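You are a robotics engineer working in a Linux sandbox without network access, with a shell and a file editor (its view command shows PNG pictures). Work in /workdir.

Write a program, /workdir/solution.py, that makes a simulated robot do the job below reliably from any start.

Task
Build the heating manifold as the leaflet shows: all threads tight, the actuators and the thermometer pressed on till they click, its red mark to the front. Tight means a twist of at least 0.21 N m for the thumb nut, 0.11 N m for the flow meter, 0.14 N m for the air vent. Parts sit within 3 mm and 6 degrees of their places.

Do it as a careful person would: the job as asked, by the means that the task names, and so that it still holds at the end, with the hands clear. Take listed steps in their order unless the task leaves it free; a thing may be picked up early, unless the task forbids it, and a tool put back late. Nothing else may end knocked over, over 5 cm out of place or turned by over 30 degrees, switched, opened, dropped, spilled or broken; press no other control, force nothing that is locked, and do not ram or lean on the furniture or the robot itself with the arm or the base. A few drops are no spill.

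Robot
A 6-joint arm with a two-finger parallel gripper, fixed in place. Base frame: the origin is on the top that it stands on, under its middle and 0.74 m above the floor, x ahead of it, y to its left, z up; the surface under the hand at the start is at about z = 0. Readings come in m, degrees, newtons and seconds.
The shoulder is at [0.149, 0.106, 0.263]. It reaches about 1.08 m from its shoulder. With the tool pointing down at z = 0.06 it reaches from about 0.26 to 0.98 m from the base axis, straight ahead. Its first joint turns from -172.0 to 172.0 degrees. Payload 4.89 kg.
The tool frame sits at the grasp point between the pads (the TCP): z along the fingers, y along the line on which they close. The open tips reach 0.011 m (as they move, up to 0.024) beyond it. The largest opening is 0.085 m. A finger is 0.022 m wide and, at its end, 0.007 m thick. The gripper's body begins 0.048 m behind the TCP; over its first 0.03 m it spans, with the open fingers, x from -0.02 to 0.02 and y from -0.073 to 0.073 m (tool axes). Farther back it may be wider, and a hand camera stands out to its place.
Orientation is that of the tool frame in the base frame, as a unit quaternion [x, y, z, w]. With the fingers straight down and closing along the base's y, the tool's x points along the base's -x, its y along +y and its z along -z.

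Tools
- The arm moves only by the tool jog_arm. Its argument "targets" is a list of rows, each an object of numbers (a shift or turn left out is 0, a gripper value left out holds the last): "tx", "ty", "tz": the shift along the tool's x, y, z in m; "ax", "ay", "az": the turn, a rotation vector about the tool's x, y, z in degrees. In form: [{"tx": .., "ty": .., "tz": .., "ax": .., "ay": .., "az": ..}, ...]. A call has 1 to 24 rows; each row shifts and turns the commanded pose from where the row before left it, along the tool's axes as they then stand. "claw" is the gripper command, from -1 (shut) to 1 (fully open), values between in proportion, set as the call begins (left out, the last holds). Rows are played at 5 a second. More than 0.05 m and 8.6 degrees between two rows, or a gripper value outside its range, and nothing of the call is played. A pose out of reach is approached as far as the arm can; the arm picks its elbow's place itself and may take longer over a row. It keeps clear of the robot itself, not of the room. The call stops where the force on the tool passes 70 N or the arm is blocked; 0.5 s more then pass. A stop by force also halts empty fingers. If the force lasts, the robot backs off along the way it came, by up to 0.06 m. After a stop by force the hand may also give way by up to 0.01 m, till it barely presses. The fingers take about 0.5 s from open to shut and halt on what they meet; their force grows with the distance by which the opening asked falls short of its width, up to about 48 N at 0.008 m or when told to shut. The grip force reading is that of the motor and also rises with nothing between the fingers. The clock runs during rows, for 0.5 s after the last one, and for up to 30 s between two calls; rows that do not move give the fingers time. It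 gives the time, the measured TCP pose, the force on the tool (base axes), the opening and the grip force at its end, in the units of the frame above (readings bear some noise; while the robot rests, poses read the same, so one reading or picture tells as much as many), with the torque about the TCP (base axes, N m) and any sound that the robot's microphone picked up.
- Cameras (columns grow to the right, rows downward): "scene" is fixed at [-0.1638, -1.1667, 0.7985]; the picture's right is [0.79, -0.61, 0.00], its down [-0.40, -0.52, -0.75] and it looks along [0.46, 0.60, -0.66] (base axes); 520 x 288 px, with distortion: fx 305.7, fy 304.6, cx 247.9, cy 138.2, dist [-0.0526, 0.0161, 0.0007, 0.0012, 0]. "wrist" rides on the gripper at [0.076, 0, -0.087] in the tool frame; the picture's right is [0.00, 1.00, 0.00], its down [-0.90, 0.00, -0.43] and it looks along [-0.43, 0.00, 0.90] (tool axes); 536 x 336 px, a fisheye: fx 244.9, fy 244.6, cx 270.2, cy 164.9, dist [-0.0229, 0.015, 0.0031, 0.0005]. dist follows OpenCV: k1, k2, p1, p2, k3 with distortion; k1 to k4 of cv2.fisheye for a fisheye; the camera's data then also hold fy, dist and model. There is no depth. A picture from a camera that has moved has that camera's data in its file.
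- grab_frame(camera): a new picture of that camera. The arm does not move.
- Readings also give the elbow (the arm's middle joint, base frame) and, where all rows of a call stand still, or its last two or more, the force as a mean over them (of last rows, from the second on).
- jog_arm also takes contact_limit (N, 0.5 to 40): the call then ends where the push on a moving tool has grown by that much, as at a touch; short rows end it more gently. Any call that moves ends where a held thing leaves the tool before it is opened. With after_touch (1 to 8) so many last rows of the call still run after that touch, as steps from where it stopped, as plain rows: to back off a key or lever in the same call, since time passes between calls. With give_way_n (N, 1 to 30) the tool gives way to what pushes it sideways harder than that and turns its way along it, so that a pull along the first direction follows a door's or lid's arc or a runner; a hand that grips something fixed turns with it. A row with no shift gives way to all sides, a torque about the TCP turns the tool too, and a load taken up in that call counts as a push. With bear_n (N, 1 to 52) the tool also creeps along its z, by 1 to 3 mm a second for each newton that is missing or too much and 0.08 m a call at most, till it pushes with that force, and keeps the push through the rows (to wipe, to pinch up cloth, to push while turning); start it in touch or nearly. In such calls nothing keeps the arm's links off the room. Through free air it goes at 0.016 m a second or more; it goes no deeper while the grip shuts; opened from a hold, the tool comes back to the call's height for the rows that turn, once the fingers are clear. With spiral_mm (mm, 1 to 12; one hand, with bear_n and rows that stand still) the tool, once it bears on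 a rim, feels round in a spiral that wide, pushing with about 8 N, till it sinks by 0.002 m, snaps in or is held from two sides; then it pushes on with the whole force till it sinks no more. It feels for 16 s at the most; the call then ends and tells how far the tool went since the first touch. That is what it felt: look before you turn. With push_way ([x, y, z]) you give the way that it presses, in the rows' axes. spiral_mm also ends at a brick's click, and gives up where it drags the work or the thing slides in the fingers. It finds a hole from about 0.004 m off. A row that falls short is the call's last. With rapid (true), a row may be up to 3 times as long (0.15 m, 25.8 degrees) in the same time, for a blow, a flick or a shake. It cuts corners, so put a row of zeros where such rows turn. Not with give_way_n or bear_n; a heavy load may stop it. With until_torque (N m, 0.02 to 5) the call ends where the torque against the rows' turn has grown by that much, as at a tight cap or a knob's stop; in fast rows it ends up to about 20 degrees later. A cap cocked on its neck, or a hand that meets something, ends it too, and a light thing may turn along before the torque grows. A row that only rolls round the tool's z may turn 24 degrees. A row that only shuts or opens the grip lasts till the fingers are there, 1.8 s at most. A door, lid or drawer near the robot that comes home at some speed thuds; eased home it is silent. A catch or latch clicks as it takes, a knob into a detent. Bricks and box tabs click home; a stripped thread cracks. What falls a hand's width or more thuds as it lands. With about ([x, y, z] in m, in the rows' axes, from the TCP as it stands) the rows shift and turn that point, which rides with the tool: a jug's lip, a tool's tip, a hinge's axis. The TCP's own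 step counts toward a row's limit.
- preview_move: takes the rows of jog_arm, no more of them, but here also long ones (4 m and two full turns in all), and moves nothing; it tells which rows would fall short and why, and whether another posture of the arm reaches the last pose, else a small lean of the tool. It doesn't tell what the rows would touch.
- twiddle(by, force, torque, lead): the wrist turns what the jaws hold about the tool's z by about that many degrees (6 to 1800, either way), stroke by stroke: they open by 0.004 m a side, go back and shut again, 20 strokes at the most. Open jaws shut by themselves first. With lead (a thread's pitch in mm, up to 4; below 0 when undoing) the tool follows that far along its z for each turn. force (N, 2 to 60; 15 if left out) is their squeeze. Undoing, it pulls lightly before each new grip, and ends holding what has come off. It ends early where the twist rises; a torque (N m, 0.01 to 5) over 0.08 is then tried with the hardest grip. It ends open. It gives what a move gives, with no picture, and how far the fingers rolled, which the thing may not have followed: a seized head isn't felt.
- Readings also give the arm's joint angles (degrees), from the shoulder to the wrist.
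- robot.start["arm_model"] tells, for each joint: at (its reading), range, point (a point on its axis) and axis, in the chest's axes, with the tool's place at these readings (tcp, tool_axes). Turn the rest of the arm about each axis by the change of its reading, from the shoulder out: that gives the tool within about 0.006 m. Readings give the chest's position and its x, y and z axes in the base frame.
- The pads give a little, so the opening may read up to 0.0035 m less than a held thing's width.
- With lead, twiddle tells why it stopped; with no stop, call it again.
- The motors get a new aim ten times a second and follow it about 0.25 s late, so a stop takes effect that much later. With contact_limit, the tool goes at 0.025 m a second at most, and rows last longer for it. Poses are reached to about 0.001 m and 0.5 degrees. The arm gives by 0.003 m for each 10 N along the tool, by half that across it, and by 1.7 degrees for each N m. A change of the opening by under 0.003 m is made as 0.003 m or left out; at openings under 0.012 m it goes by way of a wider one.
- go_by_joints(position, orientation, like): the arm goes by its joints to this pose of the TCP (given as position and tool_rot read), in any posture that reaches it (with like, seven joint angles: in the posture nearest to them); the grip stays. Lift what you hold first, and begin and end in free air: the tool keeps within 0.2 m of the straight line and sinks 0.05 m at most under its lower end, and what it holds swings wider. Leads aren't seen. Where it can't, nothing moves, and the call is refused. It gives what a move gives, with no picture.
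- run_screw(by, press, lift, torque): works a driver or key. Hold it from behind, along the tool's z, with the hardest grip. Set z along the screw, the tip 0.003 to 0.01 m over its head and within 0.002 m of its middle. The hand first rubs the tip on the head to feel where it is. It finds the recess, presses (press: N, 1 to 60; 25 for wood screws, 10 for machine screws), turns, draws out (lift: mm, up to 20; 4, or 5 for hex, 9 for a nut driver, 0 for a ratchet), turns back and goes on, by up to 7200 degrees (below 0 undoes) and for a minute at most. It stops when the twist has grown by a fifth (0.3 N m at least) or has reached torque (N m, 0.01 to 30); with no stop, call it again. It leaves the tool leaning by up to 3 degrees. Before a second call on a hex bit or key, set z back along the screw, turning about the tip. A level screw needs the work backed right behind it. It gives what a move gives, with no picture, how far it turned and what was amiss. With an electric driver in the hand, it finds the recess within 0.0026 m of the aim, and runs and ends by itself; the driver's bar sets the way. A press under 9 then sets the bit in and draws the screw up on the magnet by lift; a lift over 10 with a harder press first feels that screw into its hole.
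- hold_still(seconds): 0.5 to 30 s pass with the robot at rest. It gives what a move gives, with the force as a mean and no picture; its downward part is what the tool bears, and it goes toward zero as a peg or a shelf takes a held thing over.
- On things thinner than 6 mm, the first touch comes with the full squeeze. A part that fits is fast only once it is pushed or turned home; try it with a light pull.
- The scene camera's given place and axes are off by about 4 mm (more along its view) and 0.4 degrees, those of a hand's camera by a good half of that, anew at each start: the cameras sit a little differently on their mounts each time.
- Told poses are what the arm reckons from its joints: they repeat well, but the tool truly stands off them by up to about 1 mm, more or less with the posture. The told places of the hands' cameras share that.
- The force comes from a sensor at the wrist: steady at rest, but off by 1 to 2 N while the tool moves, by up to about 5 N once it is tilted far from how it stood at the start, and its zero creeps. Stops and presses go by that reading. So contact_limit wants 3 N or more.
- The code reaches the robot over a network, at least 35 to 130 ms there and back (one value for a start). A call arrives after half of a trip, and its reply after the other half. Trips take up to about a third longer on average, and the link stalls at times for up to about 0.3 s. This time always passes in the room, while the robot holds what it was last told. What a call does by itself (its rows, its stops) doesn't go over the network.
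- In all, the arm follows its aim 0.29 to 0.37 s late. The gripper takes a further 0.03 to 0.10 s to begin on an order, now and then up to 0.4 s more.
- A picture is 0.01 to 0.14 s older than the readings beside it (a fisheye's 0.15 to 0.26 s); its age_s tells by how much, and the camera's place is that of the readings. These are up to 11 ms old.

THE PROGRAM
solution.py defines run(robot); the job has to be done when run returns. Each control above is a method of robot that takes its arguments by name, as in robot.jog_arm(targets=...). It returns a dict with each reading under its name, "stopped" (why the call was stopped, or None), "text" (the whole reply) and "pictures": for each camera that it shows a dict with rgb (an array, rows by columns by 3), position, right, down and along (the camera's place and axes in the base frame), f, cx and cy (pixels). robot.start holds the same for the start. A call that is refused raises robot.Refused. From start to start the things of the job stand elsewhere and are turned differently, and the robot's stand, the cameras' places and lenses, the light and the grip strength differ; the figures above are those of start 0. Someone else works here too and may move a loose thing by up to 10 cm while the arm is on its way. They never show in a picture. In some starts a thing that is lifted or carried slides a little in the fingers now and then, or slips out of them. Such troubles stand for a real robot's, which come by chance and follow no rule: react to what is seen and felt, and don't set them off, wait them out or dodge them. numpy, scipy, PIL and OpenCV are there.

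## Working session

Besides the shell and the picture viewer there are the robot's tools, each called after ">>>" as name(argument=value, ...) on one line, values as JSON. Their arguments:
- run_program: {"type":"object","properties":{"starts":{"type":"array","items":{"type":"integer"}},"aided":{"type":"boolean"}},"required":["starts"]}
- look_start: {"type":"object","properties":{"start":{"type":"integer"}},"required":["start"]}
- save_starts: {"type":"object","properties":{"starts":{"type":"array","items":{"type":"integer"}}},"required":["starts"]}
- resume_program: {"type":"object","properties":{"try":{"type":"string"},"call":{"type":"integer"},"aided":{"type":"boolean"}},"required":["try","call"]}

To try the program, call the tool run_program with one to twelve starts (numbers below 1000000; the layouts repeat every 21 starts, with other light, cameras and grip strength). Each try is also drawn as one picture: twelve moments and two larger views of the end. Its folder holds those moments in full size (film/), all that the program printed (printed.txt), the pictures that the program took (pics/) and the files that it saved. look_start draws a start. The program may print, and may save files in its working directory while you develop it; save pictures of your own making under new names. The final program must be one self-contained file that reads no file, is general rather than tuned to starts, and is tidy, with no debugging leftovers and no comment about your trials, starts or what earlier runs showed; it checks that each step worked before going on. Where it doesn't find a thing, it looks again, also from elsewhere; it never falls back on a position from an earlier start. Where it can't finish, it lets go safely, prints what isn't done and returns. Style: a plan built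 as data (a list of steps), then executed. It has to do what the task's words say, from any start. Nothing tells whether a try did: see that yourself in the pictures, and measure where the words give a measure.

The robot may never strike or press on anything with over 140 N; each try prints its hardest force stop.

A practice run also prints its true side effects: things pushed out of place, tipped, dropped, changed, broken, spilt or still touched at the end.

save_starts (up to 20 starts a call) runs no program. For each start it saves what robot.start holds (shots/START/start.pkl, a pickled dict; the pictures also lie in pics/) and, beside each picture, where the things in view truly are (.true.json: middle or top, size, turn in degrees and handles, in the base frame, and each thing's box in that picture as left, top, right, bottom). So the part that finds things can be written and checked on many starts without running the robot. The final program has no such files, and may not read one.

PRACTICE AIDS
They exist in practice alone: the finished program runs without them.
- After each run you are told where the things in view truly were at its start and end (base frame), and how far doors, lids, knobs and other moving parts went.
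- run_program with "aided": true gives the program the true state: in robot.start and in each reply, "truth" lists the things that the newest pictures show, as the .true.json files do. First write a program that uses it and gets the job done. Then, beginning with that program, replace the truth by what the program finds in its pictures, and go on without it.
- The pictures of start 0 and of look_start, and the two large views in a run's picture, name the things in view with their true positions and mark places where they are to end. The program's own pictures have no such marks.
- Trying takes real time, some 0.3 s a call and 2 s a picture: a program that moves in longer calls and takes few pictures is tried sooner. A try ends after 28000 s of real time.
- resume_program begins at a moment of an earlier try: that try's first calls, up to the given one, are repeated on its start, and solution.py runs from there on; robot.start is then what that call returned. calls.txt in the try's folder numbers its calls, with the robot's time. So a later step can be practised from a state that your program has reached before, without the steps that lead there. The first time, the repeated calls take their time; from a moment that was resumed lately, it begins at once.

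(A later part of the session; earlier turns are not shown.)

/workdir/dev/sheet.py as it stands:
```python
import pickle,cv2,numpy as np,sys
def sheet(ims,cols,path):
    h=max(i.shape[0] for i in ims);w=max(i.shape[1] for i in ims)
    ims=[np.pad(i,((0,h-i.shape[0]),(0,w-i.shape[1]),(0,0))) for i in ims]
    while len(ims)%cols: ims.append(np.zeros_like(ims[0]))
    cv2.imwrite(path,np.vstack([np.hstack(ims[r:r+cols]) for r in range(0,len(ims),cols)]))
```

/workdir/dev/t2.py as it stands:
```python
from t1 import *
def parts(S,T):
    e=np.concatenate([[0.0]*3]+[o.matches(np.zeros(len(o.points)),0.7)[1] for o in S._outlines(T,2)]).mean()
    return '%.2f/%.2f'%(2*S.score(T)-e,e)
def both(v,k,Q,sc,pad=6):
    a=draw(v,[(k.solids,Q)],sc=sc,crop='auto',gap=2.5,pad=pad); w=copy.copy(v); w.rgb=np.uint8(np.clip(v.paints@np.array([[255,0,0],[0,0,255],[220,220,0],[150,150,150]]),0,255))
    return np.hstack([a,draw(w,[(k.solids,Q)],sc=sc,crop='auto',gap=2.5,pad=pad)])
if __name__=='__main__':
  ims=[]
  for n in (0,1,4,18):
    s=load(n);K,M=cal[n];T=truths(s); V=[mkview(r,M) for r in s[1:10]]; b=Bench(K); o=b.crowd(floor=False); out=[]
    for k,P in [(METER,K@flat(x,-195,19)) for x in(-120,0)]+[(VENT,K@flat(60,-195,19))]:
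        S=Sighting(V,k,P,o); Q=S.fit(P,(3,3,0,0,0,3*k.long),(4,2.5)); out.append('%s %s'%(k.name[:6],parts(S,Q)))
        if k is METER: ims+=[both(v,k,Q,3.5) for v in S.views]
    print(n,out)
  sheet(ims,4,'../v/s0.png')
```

>>> run_program(starts=[52,53,54,55,56,57,58,59], aided=true)

```text
start 52: the program ran to its end; ended at 1940 s after 894 calls; force stops 0; side effects: none; picture: runs/028_start52/film.png
truly, at the start (base frame, m): flow bar middle [0.318, -0.275, 0.052], turned 0.0 degrees; return bar middle [0.318, -0.195, 0.051], turned 0.0 degrees; clamp strap middle [0.237, -0.115, 0.019], turned -90.0 degrees; clamp strap middle [0.456, -0.076, 0.01], turned -107.0 degrees; lock ring middle [0.106, -0.646, 0.011], turned -92.0 degrees; adapter ring middle [0.002, -0.864, 0.006], turned -14.0 degrees; lock ring middle [0.115, -0.711, 0.011], turned -48.0 degrees; adapter ring middle [0.32, -0.847, 0.018], turned -90.0 degrees; lock ring middle [0.31, -0.762, 0.023], turned 0.0 degrees; adapter ring middle [0.446, -0.853, 0.018], turned -166.0 degrees; thumb nut middle [0.385, -0.798, 0.02], turned -109.0 degrees; thumb nut middle [0.448, -0.78, 0.02], turned -90.0 degrees; flow meter middle [0.2, -0.715, 0.05], turned -90.0 degrees; valve actuator middle [0.246, -0.923, 0.038], turned 90.0 degrees; flow meter middle [0.26, -0.715, 0.05], turned -90.0 degrees; valve actuator middle [0.32, -0.92, 0.038], turned -90.0 degrees
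truly, at the end (base frame, m): flow bar middle [0.361, -0.508, 0.058], turned -90.0 degrees; return bar middle [0.272, -0.509, 0.056], turned -90.0 degrees; clamp strap middle [0.315, -0.403, 0.075], turned -89.0 degrees; clamp strap middle [0.317, -0.634, 0.075], turned -90.0 degrees; lock ring middle [0.36, -0.492, 0.089], turned -64.0 degrees; lock ring middle [0.362, -0.592, 0.089], turned -17.0 degrees; lock ring middle [0.361, -0.542, 0.089], turned -55.0 degrees; thumb nut middle [0.316, -0.403, 0.09], turned -20.0 degrees; thumb nut middle [0.317, -0.633, 0.09], turned 13.0 degrees; flow meter middle [0.362, -0.593, 0.111], turned -39.0 degrees; valve actuator middle [0.272, -0.494, 0.107], turned 90.0 degrees; flow meter middle [0.361, -0.493, 0.111], turned -29.0 degrees; valve actuator middle [0.272, -0.594, 0.107], turned -120.0 degrees; flow meter middle [0.362, -0.543, 0.111], turned 33.0 degrees; valve actuator middle [0.272, -0.544, 0.107], turned -162.0 degrees; air vent middle [0.271, -0.444, 0.109], turned 37.0 degrees
flip 3d+ 6d+ 8d+ 9d+ 14d+ 15d+ 16d+ 18d+ 19d+

start 53: the program ran to its end; ended at 2325 s after 1091 calls; force stops 0; side effects: none; picture: runs/028_start53/film.png
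truly, at the start (base frame, m): flow bar middle [0.318, -0.175, 0.052], turned 0.0 degrees; return bar middle [0.318, -0.095, 0.051], turned 0.0 degrees; clamp strap middle [0.237, -0.015, 0.019], turned -90.0 degrees; clamp strap middle [0.429, 0.006, 0.013], turned 140.0 degrees; lock ring middle [0.182, -0.391, 0.023], turned 27.0 degrees; adapter ring middle [0.144, -0.703, 0.016], turned -57.0 degrees; lock ring middle [0.106, -0.395, 0.011], turned 38.0 degrees; adapter ring middle [0.32, -0.747, 0.018], turned -90.0 degrees; lock ring middle [0.319, -0.68, 0.023], turned -90.0 degrees; adapter ring middle [0.432, -0.754, 0.018], turned -102.0 degrees; thumb nut middle [0.446, -0.701, 0.02], turned -6.0 degrees; thumb nut middle [0.499, -0.72, 0.013], turned -144.0 degrees; flow meter middle [0.2, -0.615, 0.05], turned -90.0 degrees; valve actuator middle [0.218, -0.81, 0.038], turned 6.0 degrees; flow meter middle [0.26, -0.615, 0.05], turned -90.0 degrees; valve actuator middle [0.32, -0.82, 0.038], turned -90.0 degrees
truly, at the end (base frame, m): flow bar middle [0.365, -0.409, 0.058], turned -90.0 degrees; return bar middle [0.275, -0.409, 0.056], turned -90.0 degrees; clamp strap middle [0.32, -0.304, 0.075], turned -90.0 degrees; clamp strap middle [0.321, -0.534, 0.075], turned 90.0 degrees; lock ring middle [0.365, -0.495, 0.089], turned 115.0 degrees; lock ring middle [0.365, -0.395, 0.089], turned 101.0 degrees; lock ring middle [0.365, -0.443, 0.089], turned -90.0 degrees; thumb nut middle [0.32, -0.304, 0.09], turned 94.0 degrees; thumb nut middle [0.32, -0.534, 0.09], turned -20.0 degrees; flow meter middle [0.365, -0.444, 0.111], turned 47.0 degrees; valve actuator middle [0.275, -0.394, 0.107], turned 21.0 degrees; flow meter middle [0.365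, -0.394, 0.111], turned -29.0 degrees; valve actuator middle [0.275, -0.494, 0.107], turned -59.0 degrees; flow meter middle [0.365, -0.494, 0.111], turned 37.0 degrees; valve actuator middle [0.275, -0.444, 0.107], turned -75.0 degrees; air vent middle [0.274, -0.344, 0.109], turned 11.0 degrees
4d+ 6d+ 8d+ 9d+ 11d+ 12d+ 13d-FAIL 15d+ 19d+

start 54: the program ran to its end; ended at 1965 s after 870 calls; force stops 0; side effects: none; picture: runs/028_start54/film.png
truly, at the start (base frame, m): flow bar middle [0.318, -0.175, 0.052], turned 0.0 degrees; return bar middle [0.318, -0.095, 0.051], turned 0.0 degrees; clamp strap middle [0.237, -0.015, 0.019], turned -90.0 degrees; clamp strap middle [0.442, 0.024, 0.013], turned -139.0 degrees; lock ring middle [0.101, -0.619, 0.011], turned -158.0 degrees; adapter ring middle [0.142, -0.797, 0.015], turned -132.0 degrees; lock ring middle [0.11, -0.469, 0.011], turned -109.0 degrees; adapter ring middle [0.32, -0.747, 0.018], turned -90.0 degrees; lock ring middle [0.301, -0.693, 0.023], turned -80.0 degrees; adapter ring middle [0.475, -0.819, 0.018], turned 44.0 degrees; thumb nut middle [0.386, -0.68, 0.02], turned -90.0 degrees; thumb nut middle [0.406, -0.761, 0.02], turned 154.0 degrees; flow meter middle [0.2, -0.615, 0.05], turned -90.0 degrees; valve actuator middle [0.23, -0.82, 0.038], turned -90.0 degrees; flow meter middle [0.26, -0.615, 0.05], turned -90.0 degrees; valve actuator middle [0.32, -0.82, 0.038], turned -90.0 degrees
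truly, at the end (base frame, m): flow bar middle [0.363, -0.411, 0.058], turned -90.0 degrees; return bar middle [0.273, -0.41, 0.056], turned -90.0 degrees; clamp strap middle [0.319, -0.305, 0.075], turned -90.0 degrees; clamp strap middle [0.317, -0.535, 0.076], turned 90.0 degrees; lock ring middle [0.363, -0.495, 0.089], turned -117.0 degrees; lock ring middle [0.364, -0.396, 0.089], turned -78.0 degrees; lock ring middle [0.364, -0.446, 0.089], turned -66.0 degrees; thumb nut middle [0.319, -0.305, 0.09], turned -66.0 degrees; thumb nut middle [0.326, -0.141, 0.02], turned 98.0 degrees; flow meter middle [0.363, -0.446, 0.111], turned 46.0 degrees; valve actuator middle [0.273, -0.395, 0.107], turned -76.0 degrees; flow meter middle [0.363, -0.496, 0.111], turned 61.0 degrees; valve actuator middle [0.273, -0.445, 0.107], turned -106.0 degrees; flow meter middle [0.363, -0.396, 0.111], turned 76.0 degrees; valve actuator middle [0.273, -0.495, 0.107], turned -74.0 degrees; air vent middle [0.273, -0.345, 0.109], turned 30.0 degrees
4d+ 5-FAIL 8d+ 13d+ 14d+ 15d+ 18d+ 19d+

start 55: the program ran to its end; ended at 1705 s after 843 calls; force stops 0; side effects: none; picture: runs/028_start55/film.png
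truly, at the start (base frame, m): flow bar middle [0.318, -0.275, 0.052], turned 0.0 degrees; return bar middle [0.318, -0.195, 0.051], turned 0.0 degrees; clamp strap middle [0.099, -0.357, 0.013], turned -114.0 degrees; clamp strap middle [0.286, -0.064, 0.013], turned -78.0 degrees; lock ring middle [0.134, -0.698, 0.011], turned -141.0 degrees; adapter ring middle [0.176, -0.573, 0.018], turned 126.0 degrees; lock ring middle [0.166, -0.447, 0.023], turned 123.0 degrees; adapter ring middle [0.483, -0.851, 0.018], turned -79.0 degrees; lock ring middle [0.409, -0.846, 0.023], turned -179.0 degrees; adapter ring middle [0.302, -0.853, 0.018], turned -49.0 degrees; thumb nut middle [0.386, -0.78, 0.02], turned -90.0 degrees; thumb nut middle [0.474, -0.772, 0.02], turned 15.0 degrees; flow meter middle [0.2, -0.715, 0.05], turned -90.0 degrees; valve actuator middle [0.226, -0.93, 0.038], turned -30.0 degrees; flow meter middle [0.26, -0.715, 0.05], turned -90.0 degrees; valve actuator middle [0.32, -0.92, 0.038], turned -90.0 degrees
truly, at the end (base frame, m): flow bar middle [0.364, -0.509, 0.058], turned -90.0 degrees; return bar middle [0.274, -0.51, 0.056], turned -90.0 degrees; clamp strap middle [0.318, -0.405, 0.075], turned -90.0 degrees; clamp strap middle [0.318, -0.345, 0.019], turned -88.0 degrees; lock ring middle [0.365, -0.544, 0.089], turned -95.0 degrees; lock ring middle [0.364, -0.594, 0.089], turned -178.0 degrees; lock ring middle [0.365, -0.494, 0.089], turned -180.0 degrees; adapter ring middle [0.274, -0.594, 0.084], turned 52.0 degrees; thumb nut middle [0.386, -0.78, 0.02], turned -90.0 degrees; thumb nut middle [0.319, -0.404, 0.09], turned -40.0 degrees; flow meter middle [0.365, -0.544, 0.111], turned 15.0 degrees; valve actuator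 middle [0.274, -0.545, 0.107], turned -44.0 degrees; flow meter middle [0.364, -0.494, 0.111], turned -41.0 degrees; valve actuator middle [0.274, -0.495, 0.107], turned -90.0 degrees; flow meter middle [0.365, -0.594, 0.111], turned 34.0 degrees; valve actuator middle [0.213, -0.545, 0.04], turned -110.0 degrees
2d+ 3-FAIL 6d+ 7d+ 8d+ 9d+ 15d+ 16d+ 17d+ 18d+

start 56: the program ran to its end; ended at 1110 s after 513 calls; force stops 0; side effects: none; picture: runs/028_start56/film.png
truly, at the start (base frame, m): flow bar middle [0.318, -0.275, 0.052], turned 0.0 degrees; return bar middle [0.318, -0.195, 0.051], turned 0.0 degrees; clamp strap middle [0.277, -0.084, 0.013], turned -164.0 degrees; clamp strap middle [0.403, -0.115, 0.019], turned -90.0 degrees; lock ring middle [0.123, -0.725, 0.015], turned -89.0 degrees; adapter ring middle [0.164, -0.837, 0.018], turned -78.0 degrees; lock ring middle [0.105, -0.817, 0.011], turned 27.0 degrees; adapter ring middle [0.305, -0.844, 0.018], turned -32.0 degrees; lock ring middle [0.389, -0.768, 0.023], turned 2.0 degrees; adapter ring middle [0.41, -0.847, 0.018], turned -90.0 degrees; thumb nut middle [0.488, -0.887, 0.02], turned 155.0 degrees; thumb nut middle [0.448, -0.78, 0.02], turned -90.0 degrees; flow meter middle [0.2, -0.715, 0.05], turned -90.0 degrees; valve actuator middle [0.222, -0.931, 0.038], turned -8.0 degrees; flow meter middle [0.26, -0.715, 0.05], turned -90.0 degrees; valve actuator middle [0.32, -0.92, 0.038], turned -90.0 degrees
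truly, at the end (base frame, m): flow bar middle [0.363, -0.505, 0.058], turned -89.0 degrees; return bar middle [0.274, -0.506, 0.057], turned -89.0 degrees; clamp strap middle [0.524, -0.011, 0.007], turned -118.0 degrees; clamp strap middle [0.317, -0.4, 0.075], turned -89.0 degrees; lock ring middle [0.123, -0.725, 0.015], turned -89.0 degrees; adapter ring middle [0.164, -0.837, 0.018], turned -78.0 degrees; lock ring middle [0.105, -0.817, 0.011], turned 27.0 degrees; adapter ring middle [0.305, -0.844, 0.018], turned -32.0 degrees; lock ring middle [0.389, -0.768, 0.023], turned 2.0 degrees; adapter ring middle [0.41, -0.847, 0.018], turned -90.0 degrees; thumb nut middle [0.465, -0.663, 0.02], turned -126.0 degrees; thumb nut middle [0.317, -0.4, 0.09], turned -64.0 degrees; flow meter middle [0.364, -0.539, 0.111], turned -150.0 degrees; valve actuator middle [0.222, -0.931, 0.038], turned -8.0 degrees; flow meter middle [0.462, -0.544, 0.023], turned 94.0 degrees; valve actuator middle [0.32, -0.92, 0.038], turned -90.0 degrees
flip 3-FAIL 4d+ 6d+ 7d+ 8-FAIL

start 57: the program ran to its end; ended at 232 s after 114 calls; force stops 0; side effects: none; picture: runs/028_start57/film.png
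truly, at the start (base frame, m): flow bar middle [0.318, -0.275, 0.052], turned 0.0 degrees; return bar middle [0.318, -0.195, 0.051], turned 0.0 degrees; clamp strap middle [0.245, -0.069, 0.013], turned 14.0 degrees; clamp strap middle [0.435, -0.068, 0.013], turned -129.0 degrees; lock ring middle [0.097, -0.526, 0.011], turned -53.0 degrees; adapter ring middle [0.168, -0.54, 0.018], turned -161.0 degrees; lock ring middle [0.126, -0.689, 0.015], turned 87.0 degrees; adapter ring middle [0.391, -0.853, 0.018], turned -174.0 degrees; lock ring middle [0.319, -0.78, 0.023], turned -90.0 degrees; adapter ring middle [0.473, -0.884, 0.018], turned 175.0 degrees; thumb nut middle [0.477, -0.823, 0.02], turned 92.0 degrees; thumb nut middle [0.432, -0.775, 0.02], turned -76.0 degrees; flow meter middle [0.2, -0.715, 0.05], turned -90.0 degrees; valve actuator middle [0.23, -0.92, 0.038], turned -90.0 degrees; flow meter middle [0.26, -0.715, 0.05], turned -90.0 degrees; valve actuator middle [0.32, -0.92, 0.038], turned -90.0 degrees
truly, at the end (base frame, m): flow bar middle [0.366, -0.511, 0.058], turned -90.0 degrees; return bar middle [0.287, -0.477, 0.058], turned -73.0 degrees; clamp strap middle [0.245, -0.069, 0.013], turned 14.0 degrees; clamp strap middle [0.435, -0.068, 0.013], turned -129.0 degrees; lock ring middle [0.097, -0.526, 0.011], turned -53.0 degrees; adapter ring middle [0.168, -0.54, 0.018], turned -160.0 degrees; lock ring middle [0.126, -0.689, 0.015], turned 87.0 degrees; adapter ring middle [0.391, -0.853, 0.018], turned -174.0 degrees; lock ring middle [0.319, -0.78, 0.023], turned -90.0 degrees; adapter ring middle [0.473, -0.884, 0.018], turned 175.0 degrees; thumb nut middle [0.477, -0.823, 0.02], turned 92.0 degrees; thumb nut middle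 [0.432, -0.775, 0.02], turned -76.0 degrees; flow meter middle [0.2, -0.715, 0.05], turned -90.0 degrees; valve actuator middle [0.23, -0.92, 0.038], turned -90.0 degrees; flow meter middle [0.26, -0.715, 0.05], turned -90.0 degrees; valve actuator middle [0.32, -0.92, 0.038], turned -90.0 degrees
1-FAIL

start 58: the program ran to its end; ended at 2020 s after 931 calls; force stops 0; side effects: none; picture: runs/028_start58/film.png
truly, at the start (base frame, m): flow bar middle [0.318, -0.275, 0.052], turned 0.0 degrees; return bar middle [0.318, -0.195, 0.051], turned 0.0 degrees; clamp strap middle [0.254, -0.331, 0.019], turned 97.0 degrees; clamp strap middle [0.394, -0.086, 0.013], turned 167.0 degrees; lock ring middle [0.113, -0.803, 0.011], turned -87.0 degrees; adapter ring middle [0.093, -0.624, 0.006], turned 178.0 degrees; lock ring middle [0.164, -0.789, 0.023], turned -19.0 degrees; adapter ring middle [0.321, -0.769, 0.018], turned 166.0 degrees; lock ring middle [0.487, -0.836, 0.023], turned 41.0 degrees; adapter ring middle [0.392, -0.832, 0.018], turned 10.0 degrees; thumb nut middle [0.386, -0.78, 0.02], turned -90.0 degrees; thumb nut middle [0.448, -0.78, 0.02], turned -90.0 degrees; flow meter middle [0.2, -0.715, 0.05], turned -90.0 degrees; valve actuator middle [0.23, -0.92, 0.038], turned -90.0 degrees; flow meter middle [0.26, -0.715, 0.05], turned -90.0 degrees; valve actuator middle [0.31, -0.905, 0.038], turned 60.0 degrees
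truly, at the end (base frame, m): flow bar middle [0.364, -0.511, 0.058], turned -90.0 degrees; return bar middle [0.274, -0.51, 0.056], turned -90.0 degrees; clamp strap middle [0.32, -0.406, 0.075], turned 89.0 degrees; clamp strap middle [0.318, -0.635, 0.075], turned -91.0 degrees; lock ring middle [0.363, -0.596, 0.089], turned -95.0 degrees; lock ring middle [0.363, -0.547, 0.089], turned -13.0 degrees; adapter ring middle [0.273, -0.595, 0.084], turned 137.0 degrees; lock ring middle [0.364, -0.495, 0.089], turned 40.0 degrees; thumb nut middle [0.318, -0.635, 0.09], turned 54.0 degrees; thumb nut middle [0.32, -0.405, 0.09], turned -6.0 degrees; flow meter middle [0.364, -0.496, 0.111], turned 44.0 degrees; valve actuator middle [0.274, -0.545, 0.107], turned -102.0 degrees; flow meter middle [0.363, -0.546, 0.111], turned -28.0 degrees; valve actuator middle [0.274, -0.495, 0.107], turned 60.0 degrees; flow meter middle [0.363, -0.596, 0.111], turned 86.0 degrees; valve actuator middle [0.212, -0.545, 0.04], turned -49.0 degrees
3d+ 5d+ 7d+ 10d+ 11d+ 12d+ 16d+ 17d+ 18d+

start 59: the program ran to its end; ended at 2011 s after 1023 calls; force stops 0; side effects: none; picture: runs/028_start59/film.png
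truly, at the start (base frame, m): flow bar middle [0.317, -0.275, 0.052], turned 0.0 degrees; return bar middle [0.317, -0.195, 0.051], turned 0.0 degrees; clamp strap middle [0.237, -0.115, 0.019], turned -90.0 degrees; clamp strap middle [0.46, -0.069, 0.013], turned 121.0 degrees; lock ring middle [0.104, -0.539, 0.011], turned -104.0 degrees; adapter ring middle [0.132, -0.764, 0.012], turned -60.0 degrees; lock ring middle [0.121, -0.621, 0.011], turned 130.0 degrees; adapter ring middle [0.294, -0.84, 0.018], turned -65.0 degrees; lock ring middle [0.519, -0.784, 0.015], turned -96.0 degrees; adapter ring middle [0.41, -0.847, 0.018], turned -90.0 degrees; thumb nut middle [0.355, -0.868, 0.02], turned -169.0 degrees; thumb nut middle [0.479, -0.897, 0.02], turned 27.0 degrees; flow meter middle [0.2, -0.715, 0.05], turned -90.0 degrees; valve actuator middle [0.23, -0.92, 0.038], turned -90.0 degrees; flow meter middle [0.26, -0.715, 0.05], turned -90.0 degrees; valve actuator middle [0.307, -0.937, 0.038], turned 135.0 degrees
truly, at the end (base frame, m): flow bar middle [0.365, -0.511, 0.058], turned -90.0 degrees; return bar middle [0.274, -0.511, 0.056], turned -90.0 degrees; clamp strap middle [0.277, -0.244, 0.024], turned 80.0 degrees; clamp strap middle [0.319, -0.405, 0.075], turned 90.0 degrees; lock ring middle [0.365, -0.545, 0.089], turned -74.0 degrees; adapter ring middle [0.132, -0.764, 0.012], turned -60.0 degrees; lock ring middle [0.365, -0.495, 0.089], turned 161.0 degrees; adapter ring middle [0.294, -0.84, 0.018], turned -65.0 degrees; lock ring middle [0.364, -0.596, 0.089], turned -119.0 degrees; adapter ring middle [0.41, -0.847, 0.018], turned -90.0 degrees; thumb nut middle [0.355, -0.868, 0.02], turned -169.0 degrees; thumb nut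 middle [0.319, -0.405, 0.09], turned 72.0 degrees; flow meter middle [0.365, -0.495, 0.111], turned 48.0 degrees; valve actuator middle [0.23, -0.92, 0.038], turned -90.0 degrees; flow meter middle [0.365, -0.545, 0.111], turned 32.0 degrees; valve actuator middle [0.307, -0.937, 0.038], turned 135.0 degrees
2d+ 3-FAIL 8d+ 11d+ 12d+ 13d-FAIL
```

```bash
cd /workdir; cat dev/st.sh; dev/st.sh 028_start57 1 220 80
```

```text
#!/bin/sh
# st.sh run step [width] [lines]: events of one step
awk -v s=$2 '/^STEP/{on=($2==s)} on' /workdir/runs/$1/log.txt | awk '/^ #/{n=$1; if ($2=="look") l=$3; if ($0 ~ /claw|passed its limit|twiddle|press/ && $0 !~ /recover>claw|let_go>claw/) print; next} {print (/refresh|search|sits/ ? " v" l : "") $0}' | sed 's/>follow//; s/\.0\([],]\)/\1/g; s/-0\([],]\)/0\1/g; s/, /,/g; s/the commanded pose is now the measured one//; s/  */ /g; s/^SAYS [a-z ]*:/!!/; s/refresh [a-z ]*/r /; s/fetch>//' | cut -c1-${3:-130} | head -${4:-45}
STEP 1 return bar cpu 20
 v16 r 0.66 [6,325,61] true-est [-0.1,0.6,-0.9] tilt 0/0
 #60 t98 take>claw [5.7,324.9,70.7] r-60 l0 F [0,0,1] w35.9/40 
 took lean 0 cost 0 in hand [-0.2,0,35.6]
!! it slipped out of the fingers
 newcomer [[-28,-82,16]]
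 v19 search 3 missing [] return 0.70 [-22,38,60] t63
 v20 r 0.73 [-22,36,62] true-est [-1,0.1,-1.1] tilt 64/64
 v21 r 0.55 [-20,36,61] true-est [-3.5,-0.1,-0.5] tilt 63/64
 v22 r 0.44 [-20,36,61] true-est [-3.5,-0.1,-0.5] tilt 63/64
 v24 r 0.66 [-22,37,64] true-est [-1.7,-0.9,-3.4] tilt 64/64
 v25 r 0.57 [-20,36,59] true-est [-3.1,-0.4,1.4] tilt 62/64
 #101 t209 take>claw [-42,54.1,69.5] r-21 l30 F [-4,0,-1] w67.2/49 
 took lean 90 cost 121 in hand [-24.7,-16.5,13.2]
!! there is no place to put it down
!! there is no place to put it down
!! there is no place to put it down
!! there is no place to put it down
!! there is no place to put it down
!! there is no place to put it down
FAILED 1 the return bar could not be fitted
SAYS cpu 118
```

```bash
cd /workdir && for s in 53 54 55 56 59; do echo == $s; grep -n -E "SAYS|FAILED|DROPPED|^STEP" runs/028_start$s/log.txt | cut -c1-140 | awk '/STEP/{last=$0; next} {if(last!=""){print last; last=""} print}' | grep -B14 FAILED | tail -n 34; done
```

```text
== 53
526:DROPPED lock ring 28 31 [72.0, -73.0, 189.0]
528:SAYS lock ring: dropped
567:STEP 12 air vent cpu 62
582:DROPPED air vent 26 28 [-47.0, 78.0, 160.0]
584:SAYS air vent: dropped
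667:STEP 13 thermometer cpu 78
681:DROPPED thermometer 6 25 [126.0, -173.0, 184.0]
683:SAYS thermometer: dropped
731:SAYS thermometer: it doesn't click
764:SAYS thermometer: there is none that the hand can get at
773:SAYS thermometer: there is none that the hand can get at
810:SAYS thermometer: it isn't where it was
835:SAYS thermometer: the fingers missed it
854:SAYS thermometer: it isn't where it was
855:FAILED 13 the thermometer could not be fitted
== 54
143:STEP 4 thumb nut cpu 31
155:DROPPED thumb nut 32 34 [1.0, 116.0, 146.0]
157:SAYS thumb nut: dropped
198:STEP 5 thumb nut cpu 37
219:SAYS thumb nut: there is no place to put it down
221:SAYS thumb nut: there is no place to put it down
223:SAYS thumb nut: there is no place to put it down
225:SAYS thumb nut: there is no place to put it down
227:SAYS thumb nut: there is no place to put it down
229:SAYS thumb nut: there is no place to put it down
231:SAYS thumb nut: there is no place to put it down
232:FAILED 5 the thumb nut could not be fitted
== 55
82:STEP 2 clamp strap cpu 24
105:DROPPED clamp strap 16 19 [1.0, 135.0, 138.0]
107:SAYS clamp strap: dropped
159:STEP 3 clamp strap cpu 37
166:SAYS clamp strap: there is none that the hand can get at
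173:SAYS clamp strap: there is none that the hand can get at
192:SAYS clamp strap: there is none that the hand can get at
199:SAYS clamp strap: there is none that the hand can get at
218:SAYS clamp strap: there is none that the hand can get at
225:SAYS clamp strap: there is none that the hand can get at
244:SAYS clamp strap: there is none that the hand can get at
245:FAILED 3 the clamp strap could not be fitted
== 56
127:STEP 3 clamp strap cpu 24
149:SAYS clamp strap: it isn't where it was
168:SAYS clamp strap: it isn't where it was
187:SAYS clamp strap: it isn't where it was
206:SAYS clamp strap: it isn't where it was
225:SAYS clamp strap: it isn't where it was
244:SAYS clamp strap: it isn't where it was
263:SAYS clamp strap: it isn't where it was
264:FAILED 3 the clamp strap could not be fitted
--
328:STEP 6 flow meter cpu 42
343:DROPPED flow meter 25 27 [46.0, 26.0, 151.0]
345:SAYS flow meter: dropped
387:STEP 7 flow meter cpu 47
398:DROPPED flow meter 22 24 [47.0, -24.0, 154.0]
400:SAYS flow meter: dropped
494:STEP 8 flow meter cpu 63
516:SAYS flow meter: there is no place to put it down
518:SAYS flow meter: there is no place to put it down
520:SAYS flow meter: there is no place to put it down
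522:SAYS flow meter: there is no place to put it down
524:SAYS flow meter: there is no place to put it down
526:SAYS flow meter: there is no place to put it down
528:SAYS flow meter: there is no place to put it down
529:FAILED 8 the flow meter could not be fitted
== 59
81:STEP 2 clamp strap cpu 38
97:DROPPED clamp strap 10 18 [-4.0, 226.0, 123.0]
99:SAYS clamp strap: dropped
146:STEP 3 clamp strap cpu 42
171:SAYS clamp strap: it is nowhere to be seen
196:SAYS clamp strap: it is nowhere to be seen
245:SAYS clamp strap: it is nowhere to be seen
270:SAYS clamp strap: it is nowhere to be seen
319:SAYS clamp strap: it is nowhere to be seen
344:SAYS clamp strap: it is nowhere to be seen
393:SAYS clamp strap: it is nowhere to be seen
394:FAILED 3 the clamp strap could not be fitted
--
630:DROPPED lock ring 15 24 [-22.0, -174.0, 167.0]
632:SAYS lock ring: dropped
674:STEP 12 air vent cpu 153
687:DROPPED air vent 25 27 [-47.0, 75.0, 160.0]
689:SAYS air vent: dropped
733:STEP 13 thermometer cpu 158
745:DROPPED thermometer 8 25 [125.0, -147.0, 182.0]
747:SAYS thermometer: dropped
776:SAYS thermometer: the fingers missed it
808:SAYS thermometer: the fingers missed it
854:SAYS thermometer: the fingers missed it
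873:SAYS thermometer: the fingers missed it
932:SAYS thermometer: the fingers missed it
959:SAYS thermometer: the fingers missed it
960:FAILED 13 the thermometer could not be fitted
```

```bash
cd /workdir && sed -n 198,235p runs/028_start54/log.txt | cut -c1-220; echo; sed -n 494,532p runs/028_start56/log.txt | cut -c1-220
```

```text
STEP 5 thumb nut cpu 37
 #186 t442 fetch>approach>travel>follow [18.9, 324.2, 72.1] r95 l45 F [-1.0, -1.0, 3.0] w44.0/0 
 #187 t443 fetch>approach>travel>follow [18.8, 324.2, 71.9] r95 l45 F [-1.0, -1.0, 3.0] w44.0/0 
 #188 look 36 fetch>approach
  refresh thumb nut 0.72 [6.0, 281.0, 20.0] true-est [0.2, -0.8, -0.1] tilt 180/180
 #190 t449 fetch>approach>look_at>travel>follow [20.1, 280.9, 98.5] r-47 l0 F [-0.0, -0.0, 0.0] w0.0/39 
 #191 look 37 fetch>approach>look_at
  refresh thumb nut 0.69 [6.0, 281.0, 20.0] true-est [0.4, -0.3, -0.1] tilt 180/180
 #193 t455 fetch>approach>travel>follow [18.6, 324.6, 71.9] r95 l45 F [-1.0, -1.0, 4.0] w43.5/0 
 #194 look 38 fetch>approach
  refresh thumb nut 0.69 [6.0, 281.0, 20.0] true-est [0.4, -0.3, -0.1] tilt 180/180
 #195 t459 fetch>take>advance>feel_to [12.7, 303.9, 48.4] r89 l45 F [-1.0, -1.0, 3.0] w43.5/0 
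 #196 t460 fetch>take>advance>feel_to [11.1, 300.6, 46.1] r88 l45 F [-1.0, -1.0, 3.0] w43.5/0 
 #197 t461 fetch>take>advance>feel_to [11.6, 300.2, 44.9] r88 l45 F [-1.0, -1.0, 3.0] w43.5/0 
 #198 t462 fetch>take>advance>feel_to [11.0, 299.5, 44.9] r88 l45 F [-1.0, -2.0, 2.0] w43.5/0 
 #199 t464 fetch>take>advance>feel_to [8.9, 290.4, 36.4] r85 l45 F [-1.0, -1.0, 3.0] w43.5/0 
 #200 t465 fetch>take>back_off>follow [8.8, 290.5, 37.3] r85 l45 F [-1.0, -1.0, 3.0] w43.5/0 
 #201 t466 fetch>take>back_off>follow [9.0, 290.5, 38.2] r85 l45 F [-1.0, -1.0, 3.0] w43.5/0 
 #202 t468 fetch>take>claw [9.0, 290.5, 38.0] r85 l45 F [-1.0, -1.0, 3.0] w27.5/47 
 #203 t469 fetch>take>follow [8.5, 291.3, 58.1] r86 l45 F [-1.0, -1.0, 2.0] w27.5/47 
  took lean 135 cost 141.0 in hand [-0.0, 0.0, 14.2]
SAYS thumb nut: there is no place to put it down
 #204 t500 recover>follow [8.4, 291.3, 58.0] r86 l45 F [-1.0, -1.0, 2.0] w27.5/48 
SAYS thumb nut: there is no place to put it down
 #205 t532 recover>follow [8.4, 291.3, 57.9] r86 l45 F [-1.0, -1.0, 2.0] w27.5/48 
SAYS thumb nut: there is no place to put it down
 #206 t563 recover>follow [8.5, 291.3, 58.0] r86 l45 F [-1.0, -2.0, 2.0] w27.5/48 
SAYS thumb nut: there is no place to put it down
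 #207 t595 recover>follow [8.4, 291.3, 58.0] r86 l45 F [-1.0, -2.0, 2.0] w27.5/47 
SAYS thumb nut: there is no place to put it down
 #208 t626 recover>follow [8.4, 291.3, 58.0] r86 l45 F [-1.0, -2.0, 2.0] w27.3/48 
SAYS thumb nut: there is no place to put it down
 #209 t658 recover>follow [8.4, 291.3, 57.9] r86 l45 F [-1.0, -1.0, 2.0] w27.3/48 
SAYS thumb nut: there is no place to put it down
FAILED 5 the thumb nut could not be fitted
 #210 t689 stand_clear>feel_to [8.6, 290.4, 37.8] r85 l45 F [-0.0, -1.0, 4.0] w27.3/48 stopped in row 6: touch
 #211 t691 stand_clear>let_go>claw [8.6, 290.4, 37.8] r85 l45 F [-0.0, -1.0, 3.0] w37.3/0 
 #212 t692 stand_clear>let_go>withdraw>follow [8.6, 291.0, 67.6] r86 l45 F [-1.0, -1.0, 2.0] w37.3/0 

STEP 8 flow meter cpu 63
 #482 t1063 fetch>approach>travel>follow [158.9, -26.3, 105.1] r-57 l18 F [1.0, 1.0, 0.0] w36.1/0 
 #483 t1064 fetch>approach>travel>follow [159.2, -26.3, 84.4] r-57 l18 F [1.0, 2.0, 0.0] w36.1/0 
 #484 look 103 fetch>approach
  refresh flow meter 0.77 [142.0, -25.0, 24.0] true-est [0.3, -0.5, -1.0] tilt 94/92
 #486 t1069 fetch>approach>look_at>travel>follow [147.2, -13.4, 101.1] r-134 l0 F [0.0, 0.0, 0.0] w0.0/40 
 #487 look 104 fetch>approach>look_at
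  refresh flow meter 0.79 [142.0, -25.0, 22.0] true-est [0.4, -0.4, 0.7] tilt 93/92
 #489 t1074 fetch>approach>travel>follow [159.3, -25.9, 84.3] r-57 l18 F [1.0, 2.0, 0.0] w36.1/0 
 #490 look 105 fetch>approach
  refresh flow meter 0.80 [142.0, -25.0, 23.0] true-est [-0.0, -0.4, 0.5] tilt 93/92
 #491 t1078 fetch>take>advance>feel_to [149.8, -25.9, 54.4] r-57 l18 F [1.0, 2.0, 1.0] w36.1/0 
 #492 t1079 fetch>take>advance>feel_to [148.9, -25.1, 51.2] r-57 l18 F [1.0, 1.0, 0.0] w36.1/0 
 #493 t1080 fetch>take>advance>feel_to [146.6, -25.7, 49.3] r-57 l18 F [2.0, 2.0, -0.0] w36.1/0 
 #494 t1081 fetch>take>advance>feel_to [147.6, -25.2, 48.3] r-57 l18 F [1.0, 2.0, 0.0] w36.1/0 
 #495 t1083 fetch>take>advance>feel_to [144.3, -25.5, 37.3] r-57 l18 F [1.0, 2.0, 2.0] w36.1/0 
 #496 t1084 fetch>take>back_off>follow [144.2, -25.5, 38.2] r-57 l18 F [1.0, 2.0, 0.0] w36.1/0 
 #497 t1086 fetch>take>back_off>follow [144.2, -25.6, 38.2] r-57 l18 F [1.0, 2.0, 0.0] w36.1/0 
 #498 t1087 fetch>take>back_off>follow [144.2, -25.7, 39.3] r-57 l18 F [1.0, 2.0, 0.0] w36.1/0 
 #499 t1089 fetch>take>claw [144.2, -25.7, 39.4] r-57 l18 F [1.0, 1.0, 0.0] w20.7/49 
 #500 t1090 fetch>take>follow [144.1, -25.4, 59.6] r-57 l18 F [1.0, 2.0, -0.0] w20.7/49 
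  took lean 75 cost 90 in hand [26.3, 0.0, 24.6]
SAYS flow meter: there is no place to put it down
 #501 t1092 recover>follow [144.0, -25.2, 59.6] r-57 l18 F [1.0, 1.0, -1.0] w20.7/49 
SAYS flow meter: there is no place to put it down
 #502 t1093 recover>follow [144.0, -25.2, 59.6] r-57 l18 F [1.0, 1.0, -1.0] w20.7/49 
SAYS flow meter: there is no place to put it down
 #503 t1095 recover>follow [144.0, -25.2, 59.6] r-57 l18 F [1.0, 1.0, -1.0] w20.7/49 
SAYS flow meter: there is no place to put it down
 #504 t1096 recover>follow [144.0, -25.2, 59.6] r-57 l18 F [1.0, 1.0, -1.0] w20.7/48 
SAYS flow meter: there is no place to put it down
 #505 t1098 recover>follow [144.0, -25.2, 59.6] r-57 l18 F [1.0, 1.0, -1.0] w20.7/49 
SAYS flow meter: there is no place to put it down
 #506 t1100 recover>follow [144.0, -25.2, 59.6] r-57 l18 F [1.0, 1.0, -1.0] w20.7/48 
SAYS flow meter: there is no place to put it down
FAILED 8 the flow meter could not be fitted
 #507 t1102 stand_clear>feel_to [144.1, -25.3, 39.4] r-57 l18 F [1.0, 2.0, 2.0] w20.7/49 stopped in row 6: touch
 #508 t1103 stand_clear>let_go>claw [144.1, -25.3, 39.4] r-57 l18 F [1.0, 2.0, 1.0] w29.2/0 
 #509 t1104 stand_clear>let_go>withdraw>follow [144.4, -25.5, 69.7] r-57 l18 F [1.0, 2.0, -0.0] w29.2/0 
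```

```bash
cd /workdir && awk '/^STEP/{on=($2==1)} on' runs/028_start57/log.txt | cut -c1-200 | tail -n 32; cat dev/vw.py
```

```text
 #93 t192 fetch>approach>travel>follow [-58.9, 43.6, 114.4] r-20 l27 F [-0.0, -0.0, -1.0] w83.2/0 
 #94 look 25 fetch>approach
  refresh return bar 0.57 [-20.0, 36.0, 59.0] true-est [-3.1, -0.4, 1.4] tilt 62/64
 #95 t200 fetch>approach>follow [-59.4, 41.9, 109.2] r-22 l30 F [-0.0, -0.0, -0.0] w83.2/0 
 #96 t202 fetch>take>advance>feel_to [-47.5, 50.3, 82.2] r-21 l30 F [-0.0, 0.0, -1.0] w83.2/0 
 #97 t203 fetch>take>advance>feel_to [-45.1, 52.1, 80.5] r-21 l30 F [0.0, -0.0, -1.0] w83.2/0 
 #98 t204 fetch>take>advance>feel_to [-44.1, 53.0, 78.3] r-20 l30 F [-0.0, 0.0, -2.0] w83.2/0 
 #99 t206 fetch>take>advance>feel_to [-44.4, 52.2, 76.7] r-21 l30 F [-0.0, 0.0, -1.0] w83.2/0 
 #100 t207 fetch>take>advance>feel_to [-41.4, 54.4, 69.7] r-21 l30 F [-0.0, 0.0, -1.0] w83.2/0 
 #101 t209 fetch>take>claw [-42.0, 54.1, 69.5] r-21 l30 F [-4.0, 0.0, -1.0] w67.2/49 
 #102 t211 fetch>take>follow [-41.9, 55.5, 86.5] r-19 l30 F [-5.0, 1.0, -9.0] w67.2/49 
  took lean 90 cost 121 in hand [-24.7, -16.5, 13.2]
SAYS return bar: there is no place to put it down
 #103 t214 recover>follow [-42.0, 55.4, 86.7] r-19 l30 F [-5.0, 1.0, -9.0] w67.2/49 
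SAYS return bar: there is no place to put it down
 #104 t217 recover>follow [-42.0, 55.4, 86.8] r-19 l30 F [-5.0, 1.0, -9.0] w67.2/49 
SAYS return bar: there is no place to put it down
 #105 t218 recover>follow [-42.0, 55.3, 86.8] r-19 l30 F [-5.0, 1.0, -9.0] w67.2/49 
SAYS return bar: there is no place to put it down
 #106 t220 recover>follow [-42.0, 55.3, 86.8] r-19 l30 F [-5.0, 1.0, -9.0] w67.2/49 
SAYS return bar: there is no place to put it down
 #107 t222 recover>follow [-41.9, 55.3, 86.8] r-19 l30 F [-5.0, 1.0, -9.0] w67.2/49 
SAYS return bar: there is no place to put it down
FAILED 1 the return bar could not be fitted
 #108 t224 stand_clear>feel_to [-41.6, 53.8, 69.4] r-20 l30 F [-1.0, 0.0, 1.0] w67.2/50 stopped in row 7: touch
 #109 t226 stand_clear>let_go>claw [-40.8, 54.3, 69.6] r-20 l30 F [-1.0, -0.0, -1.0] w77.7/0 
 #110 t227 stand_clear>let_go>withdraw>follow [-54.5, 51.1, 95.9] r-22 l30 F [0.0, -0.0, -2.0] w77.7/0 
 #111 t228 stand_clear>follow [-54.9, 51.4, 136.2] r-22 l30 F [0.0, 0.0, -1.0] w77.7/0 
 #112 t230 stand_clear>follow [-55.0, 51.9, 260.3] r-22 l30 F [0.0, -1.0, -1.0] w77.7/0 
 #113 t231 stand_clear>follow [-55.2, 51.6, 299.9] r-22 l30 F [0.0, -0.0, -1.0] w77.7/0 
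 #114 t232 stand_clear>follow [-55.2, 51.5, 299.8] r-22 l30 F [0.0, -0.0, -1.0] w77.7/0 
SAYS cpu 118
from t2 import *
KIND={k.name:k for k in WANT}
class Run:
    def __init__(s,name):
        s.dir=glob.glob(f'/workdir/runs/{name}')[0]; s.recs=pickle.load(open(s.dir+'/views.pkl','rb')); s.files=sorted(glob.glob(s.dir+'/pics/*_wrist.png'),key=lambda f:int(f.split('/')[-1].split('_')[0]))[1:]; assert len(s.files)==len(s.recs),(len(s.files),len(s.recs))
    def view(s,i):
        r=s.recs[i]; p=dict(r['pic']); p['rgb']=cv2.imread(s.files[i])[...,::-1].copy()
        m=next((q['mount'] for q in s.recs[i:] if q['kit'] is not None),r['mount'])
        if not hasattr(s,'gains'):
            s.gains=np.ones(3); i0=next(i for i,q in enumerate(s.recs) if q['kit'] is not None); s.gains=white_balance([s.view(j) for j in range(i0-4,i0)],s.recs[i0]['kit'])
        return View(p,m,s.gains,r['tool'],r['opening'])
    def bench(s,i):
        r=s.recs[i]; b=Bench(r['kit']); b.move_manifold(r["plate"]@inverse(b.plate.T))
        for k,T,f,h in r['things']:
            t=Thing(KIND[k],T); t.held=h; b.things.append(t); f and b.mark_fitted(t)
        return b
    def target(s,i,b):
        r=s.recs[i]; aim=apply(r['tool'],(0,0,70)); return min([t for t in b.things if t.kind is PLAN[r['step']].kind],key=lambda t:np.linalg.norm(t.middle-aim))
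```

```bash
cd /workdir/dev && cat lib.py t2.py | head -60; cat t8.py; ls
```

```text
import glob,pickle,sys,time,os
for _f in sorted(glob.glob('/workdir/src/*.py')): exec(compile(open(_f).read(),_f,'exec'))
from sheet import sheet
def shots(run): return pickle.load(open(sorted(glob.glob(f'/workdir/runs/{run}*/shots.pkl'))[0],'rb'))
def mkview(r,mount=np.eye(4),gains=np.ones(3)):
    st=r.get('state'); pic=r['pictures']['wrist']
    if st: return View(pic,mount,gains,pose(np.array(st['position'])*1000,Rotation.from_quat(st['tool_rot']).as_matrix()),st['opening']*1000)
    v=View(pic,np.eye(4),gains,np.eye(4),0); cam=pose((76,0,-87),np.array([[0,1,0],[-.9019,0,-.432],[-.432,0,.9019]]).T)
    return View(pic,mount,gains,v.told@inverse(cam),85)
def draw(view,items,sc=3,crop=None,cover=(),mask=False,gap=1.5,title=None,pad=15):
    im=view.rgb[...,::-1].copy()
    if mask: im[view.usable==0]=im[view.usable==0]//2+np.uint8([80,0,0])
    im=cv2.resize(im,None,fx=sc,fy=sc,interpolation=cv2.INTER_CUBIC); allp=[]
    for solids,T in items:
        o=Outline(view,solids,T,2,gap,cover); w=o.matches(np.zeros(len(o.points)),0.7)[1]; allp.append(o.pixels)
        for p,k in zip(o.pixels,w): cv2.circle(im,tuple(np.round((p+.5)*sc-.5).astype(int)),1,(0,255,0) if k>0.4 else (255,0,255),-1)
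    if crop=='auto':
        a=np.vstack(allp) if allp else []
        if len(a)==0: return np.zeros((10,10,3),np.uint8)
        lo=np.maximum(a.min(0)-pad,0).astype(int);hi=(a.max(0)+pad).astype(int); crop=(lo[1],hi[1],lo[0],hi[0])
    if crop: im=im[int(crop[0]*sc):int(crop[1]*sc),int(crop[2]*sc):int(crop[3]*sc)].copy()
    if title: cv2.putText(im,title,(3,14),0,0.5,(0,255,255),1)
    return im
def fitdims(views,model,P,free,sig=2.0,gap=1.5,cams=0.3,rounds=((5,(2.5,2,1.5)),(3,(1.5,1,1)),(2,(0.8,0.7,0.6))),mount=False,verbose=True):
    """model(P)-> solids in base frame"""
    P=dict(P);n=len(free);I=np.eye(4)
    def pts(solids,v):
        return [apply(s.at,s.edges(apply(inverse(s.at),v.eye),g)[0]) for s,g in solids]
    for reach,widths in rounds:
        S=model(P); outs=[Outline(v,S,I,reach,gap) for v in views]
        # per-parameter displacement of samples, with counts held fixed
        import builtins
        g=globals(); old=g['spread']; disp=[]
        for v,o in zip(views,outs):
            counts=[]
            def rec(a,b,gp):
                r=old(a,b,gp); counts.append(len(r)); return r
            g['spread']=rec; p0=np.vstack(pts([(s,gap) for s in S if s.drawn],v)); d=[]
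            for k in free:
                it=iter(counts)
                def rep(a,b,gp):
                    m=next(it); return a+(np.arange(m)+.5)*(b-a)/m
                g['spread']=rep; Q=dict(P);Q[k]+=1e-3
                d.append((np.vstack(pts([(s,gap) for s in model(Q) if s.drawn],v))-p0)[o.keep]/1e-3)
            disp.append(np.array(d).reshape(n,-1,3))
        g['spread']=old
        def cam(v,i,x): return v.T@nudged(I,x[n:n+6])@nudged(I,np.r_[x[n+6+3*i:n+9+3*i],0,0,0])
        def misses(x):
            return [np.sum((v.project(o.points+np.tensordot(x[:n],d,1),cam(v,i,x))-o.pixels)*o.normals,-1) for i,(v,o,d) in enumerate(zip(views,outs,disp))]
        x=solve(outs,misses,[sig]*n+([2,2,2,.3,.3,.3] if mount else [0]*6)+[cams/5]*3*len(views),widths)
        for k,d in zip(free,x): P[k]+=d
        for i,v in enumerate(views): v.T=cam(v,i,x); v.eye=v.T[:3,3]
    if verbose: print({k:round(float(P[k]),2) for k in free})
    return P
def painted(v): return np.uint8(np.clip(v.paints@np.array([[0,0,255],[255,0,0],[0,220,220],[150,150,150]]),0,255))
from t1 import *
def parts(S,T):
    e=np.concatenate([[0.0]*3]+[o.matches(np.zeros(len(o.points)),0.7)[1] for o in S._outlines(T,2)]).mean()
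    return '%.2f/%.2f'%(2*S.score(T)-e,e)
def both(v,k,Q,sc,pad=6):
from t1 import *
def surveyed(n):
    f=f'/tmp/bench{n}.pkl'; KIND={k.name:k for k in WANT}
    if not os.path.exists(f):
        s=load(n);K,M=cal[n]; b=Bench(K); b.search([mkview(r,M) for r in s[1:10]],WANT)
        for r in s[10:]:
            c=np.array(near(r,truths(s))['centre'])*1000; th=min([x for x in b.things if x.kind.name==r['name']],key=lambda x:np.linalg.norm(x.middle-c)); b.refresh(th,[mkview(r,M)])
        print('  ',len(b.things)," | ".join(x for x in report(b,truths(s)) if not(x[-2:] in("d0","d1","d2") or " t0" in x[-3:])))
        pickle.dump((K,[(t.kind.name,t.T) for t in b.things]),open(f,'wb'))
    K,L=pickle.load(open(f,'rb')); b=Bench(K); b.things=[Thing(KIND[k],T) for k,T in L]; return b
class FakeArm: pass
def fake(b):
    j=Job.__new__(Job); j.bench=b; j.held=None; j.arm=FakeArm(); j.arm.aim=rolled(apply(b.kit,(0,0,250)),-Z,0); return j
def route(j,goal,opening,load=None):
    D=[directly,functools.partial(by_way_of,apply(j.bench.kit,(-40,0,0)))]; sk=j.held and j.held.kind not in BARS
    args=lambda D,m:(j.arm.aim,goal,Body(opening,load),j.bench.crowd(without=[j.held]),D,m,70,30)
    r=sk and next(routes(*args([functools.partial(skirting,j.bench.plate.T)],15)),None); out=' NOSKIRT'*bool(sk and not r)
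    if r and os.environ.get('V'): print(j.held.kind.name,len(r),'top %.0f/%.0f'%(max(T[2,3] for T in r),goal[2,3]),[np.round(apply(inverse(j.bench.kit),a[:3,3])).astype(int).tolist() for a,b in zip(r,r[1:]) if np.allclose(a,b,atol=.01)])
    r=r or next((r for m in (15,5) for r in routes(*args(D,m))),None); j.arm.aim=goal; return out if r else ' NOROUTE'
def play(j,st,th):
    b=j.bench; out=''
    for _ in range(4):
        use=functools.partial(j.cost_of_use,st,th); g=j.best_grasp(st,th)
        if g is None: return out+' NONE t%.0f %s'%(th.tilt,np.round(apply(inverse(b.kit),th.middle)))
        if g.grip.cost>20 or g.use>30: out+=' t%.0f l%d c%d/%.0f'%(th.tilt,g.grip.lean,g.grip.cost,g.use)
        out+=route(j,g.tool@pose(-Z*45),g.opening); j.arm.aim=g.lifted; j.held=th; H=inverse(g.grip.tool); load=apply(H,st.kind.skin[::3])
        T=j.placing(st,th,H,g.grip.width,roll_of(j.arm.aim))[1]
        if T is not None:
            out+=route(j,shifted(T,Z*(st.entry+18-st.halt)),g.grip.width,load); j.held=None; j.arm.aim=shifted(T,Z*(st.entry+28)); return out
        T=next(plan_resting(th,H,g.grip.width,b,j.arm.aim,use),None)
        if T is None: j.held=None; return out+' NOREST'
        out+=route(j,shifted(T,Z*20),g.grip.width,load); j.held=None; th.T=T@H; j.arm.aim=shifted(T,Z*30); out+=' rest t%.0f %s'%(th.tilt,np.round(apply(inverse(b.kit),th.middle))[:2])
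        if th.tilt<75 and 0 in th.kind.rests and th.kind not in BARS: th.T=b.righted(th.kind,th.T)
    return out+' LOOP'
if __name__=='__main__':
  for n in map(int,sys.argv[1:]):
    b=surveyed(n); j=fake(b); out=[]; t0=time.time()
    for st in PLAN:
        if not b.loose(st.kind): out.append('MISSING'); continue
        th=b.loose(st.kind)[0]; o=play(j,st,th)
        if o: out.append(st.kind.name[:6]+o)
        th.T=j.seat(st); b.mark_fitted(th)
    print(n,'%.0f s'%(time.time()-t0),' | '.join(out))
a.py
a1.py
ba.py
base.py
cal.pkl
cal.py
cam.py
cams004.pkl
data.py
dbg.py
drop.py
e.py
e1.py
e2.py
e3.py
e4.py
e5.py
e6.py
e7.py
e8.py
ed.py
f1.py
fit1.py
fit2.py
fit3.py
leaf.py
lg.sh
lib.py
meas.py
mk.sh
mock.py
prev.py
sets.py
sheet.py
show.py
st.sh
sv.py
t1.py
t10.py
t11.py
t12.py
t13.py
t14.py
t15.py
t16.py
t16r.py
t17.py
t18.py
t19.py
t2.py
t20.py
t3.py
t4.py
t5.py
t6.py
t7.py
t8.py
t9.py
vw.py
x_spiral.py
x_touch.py
```

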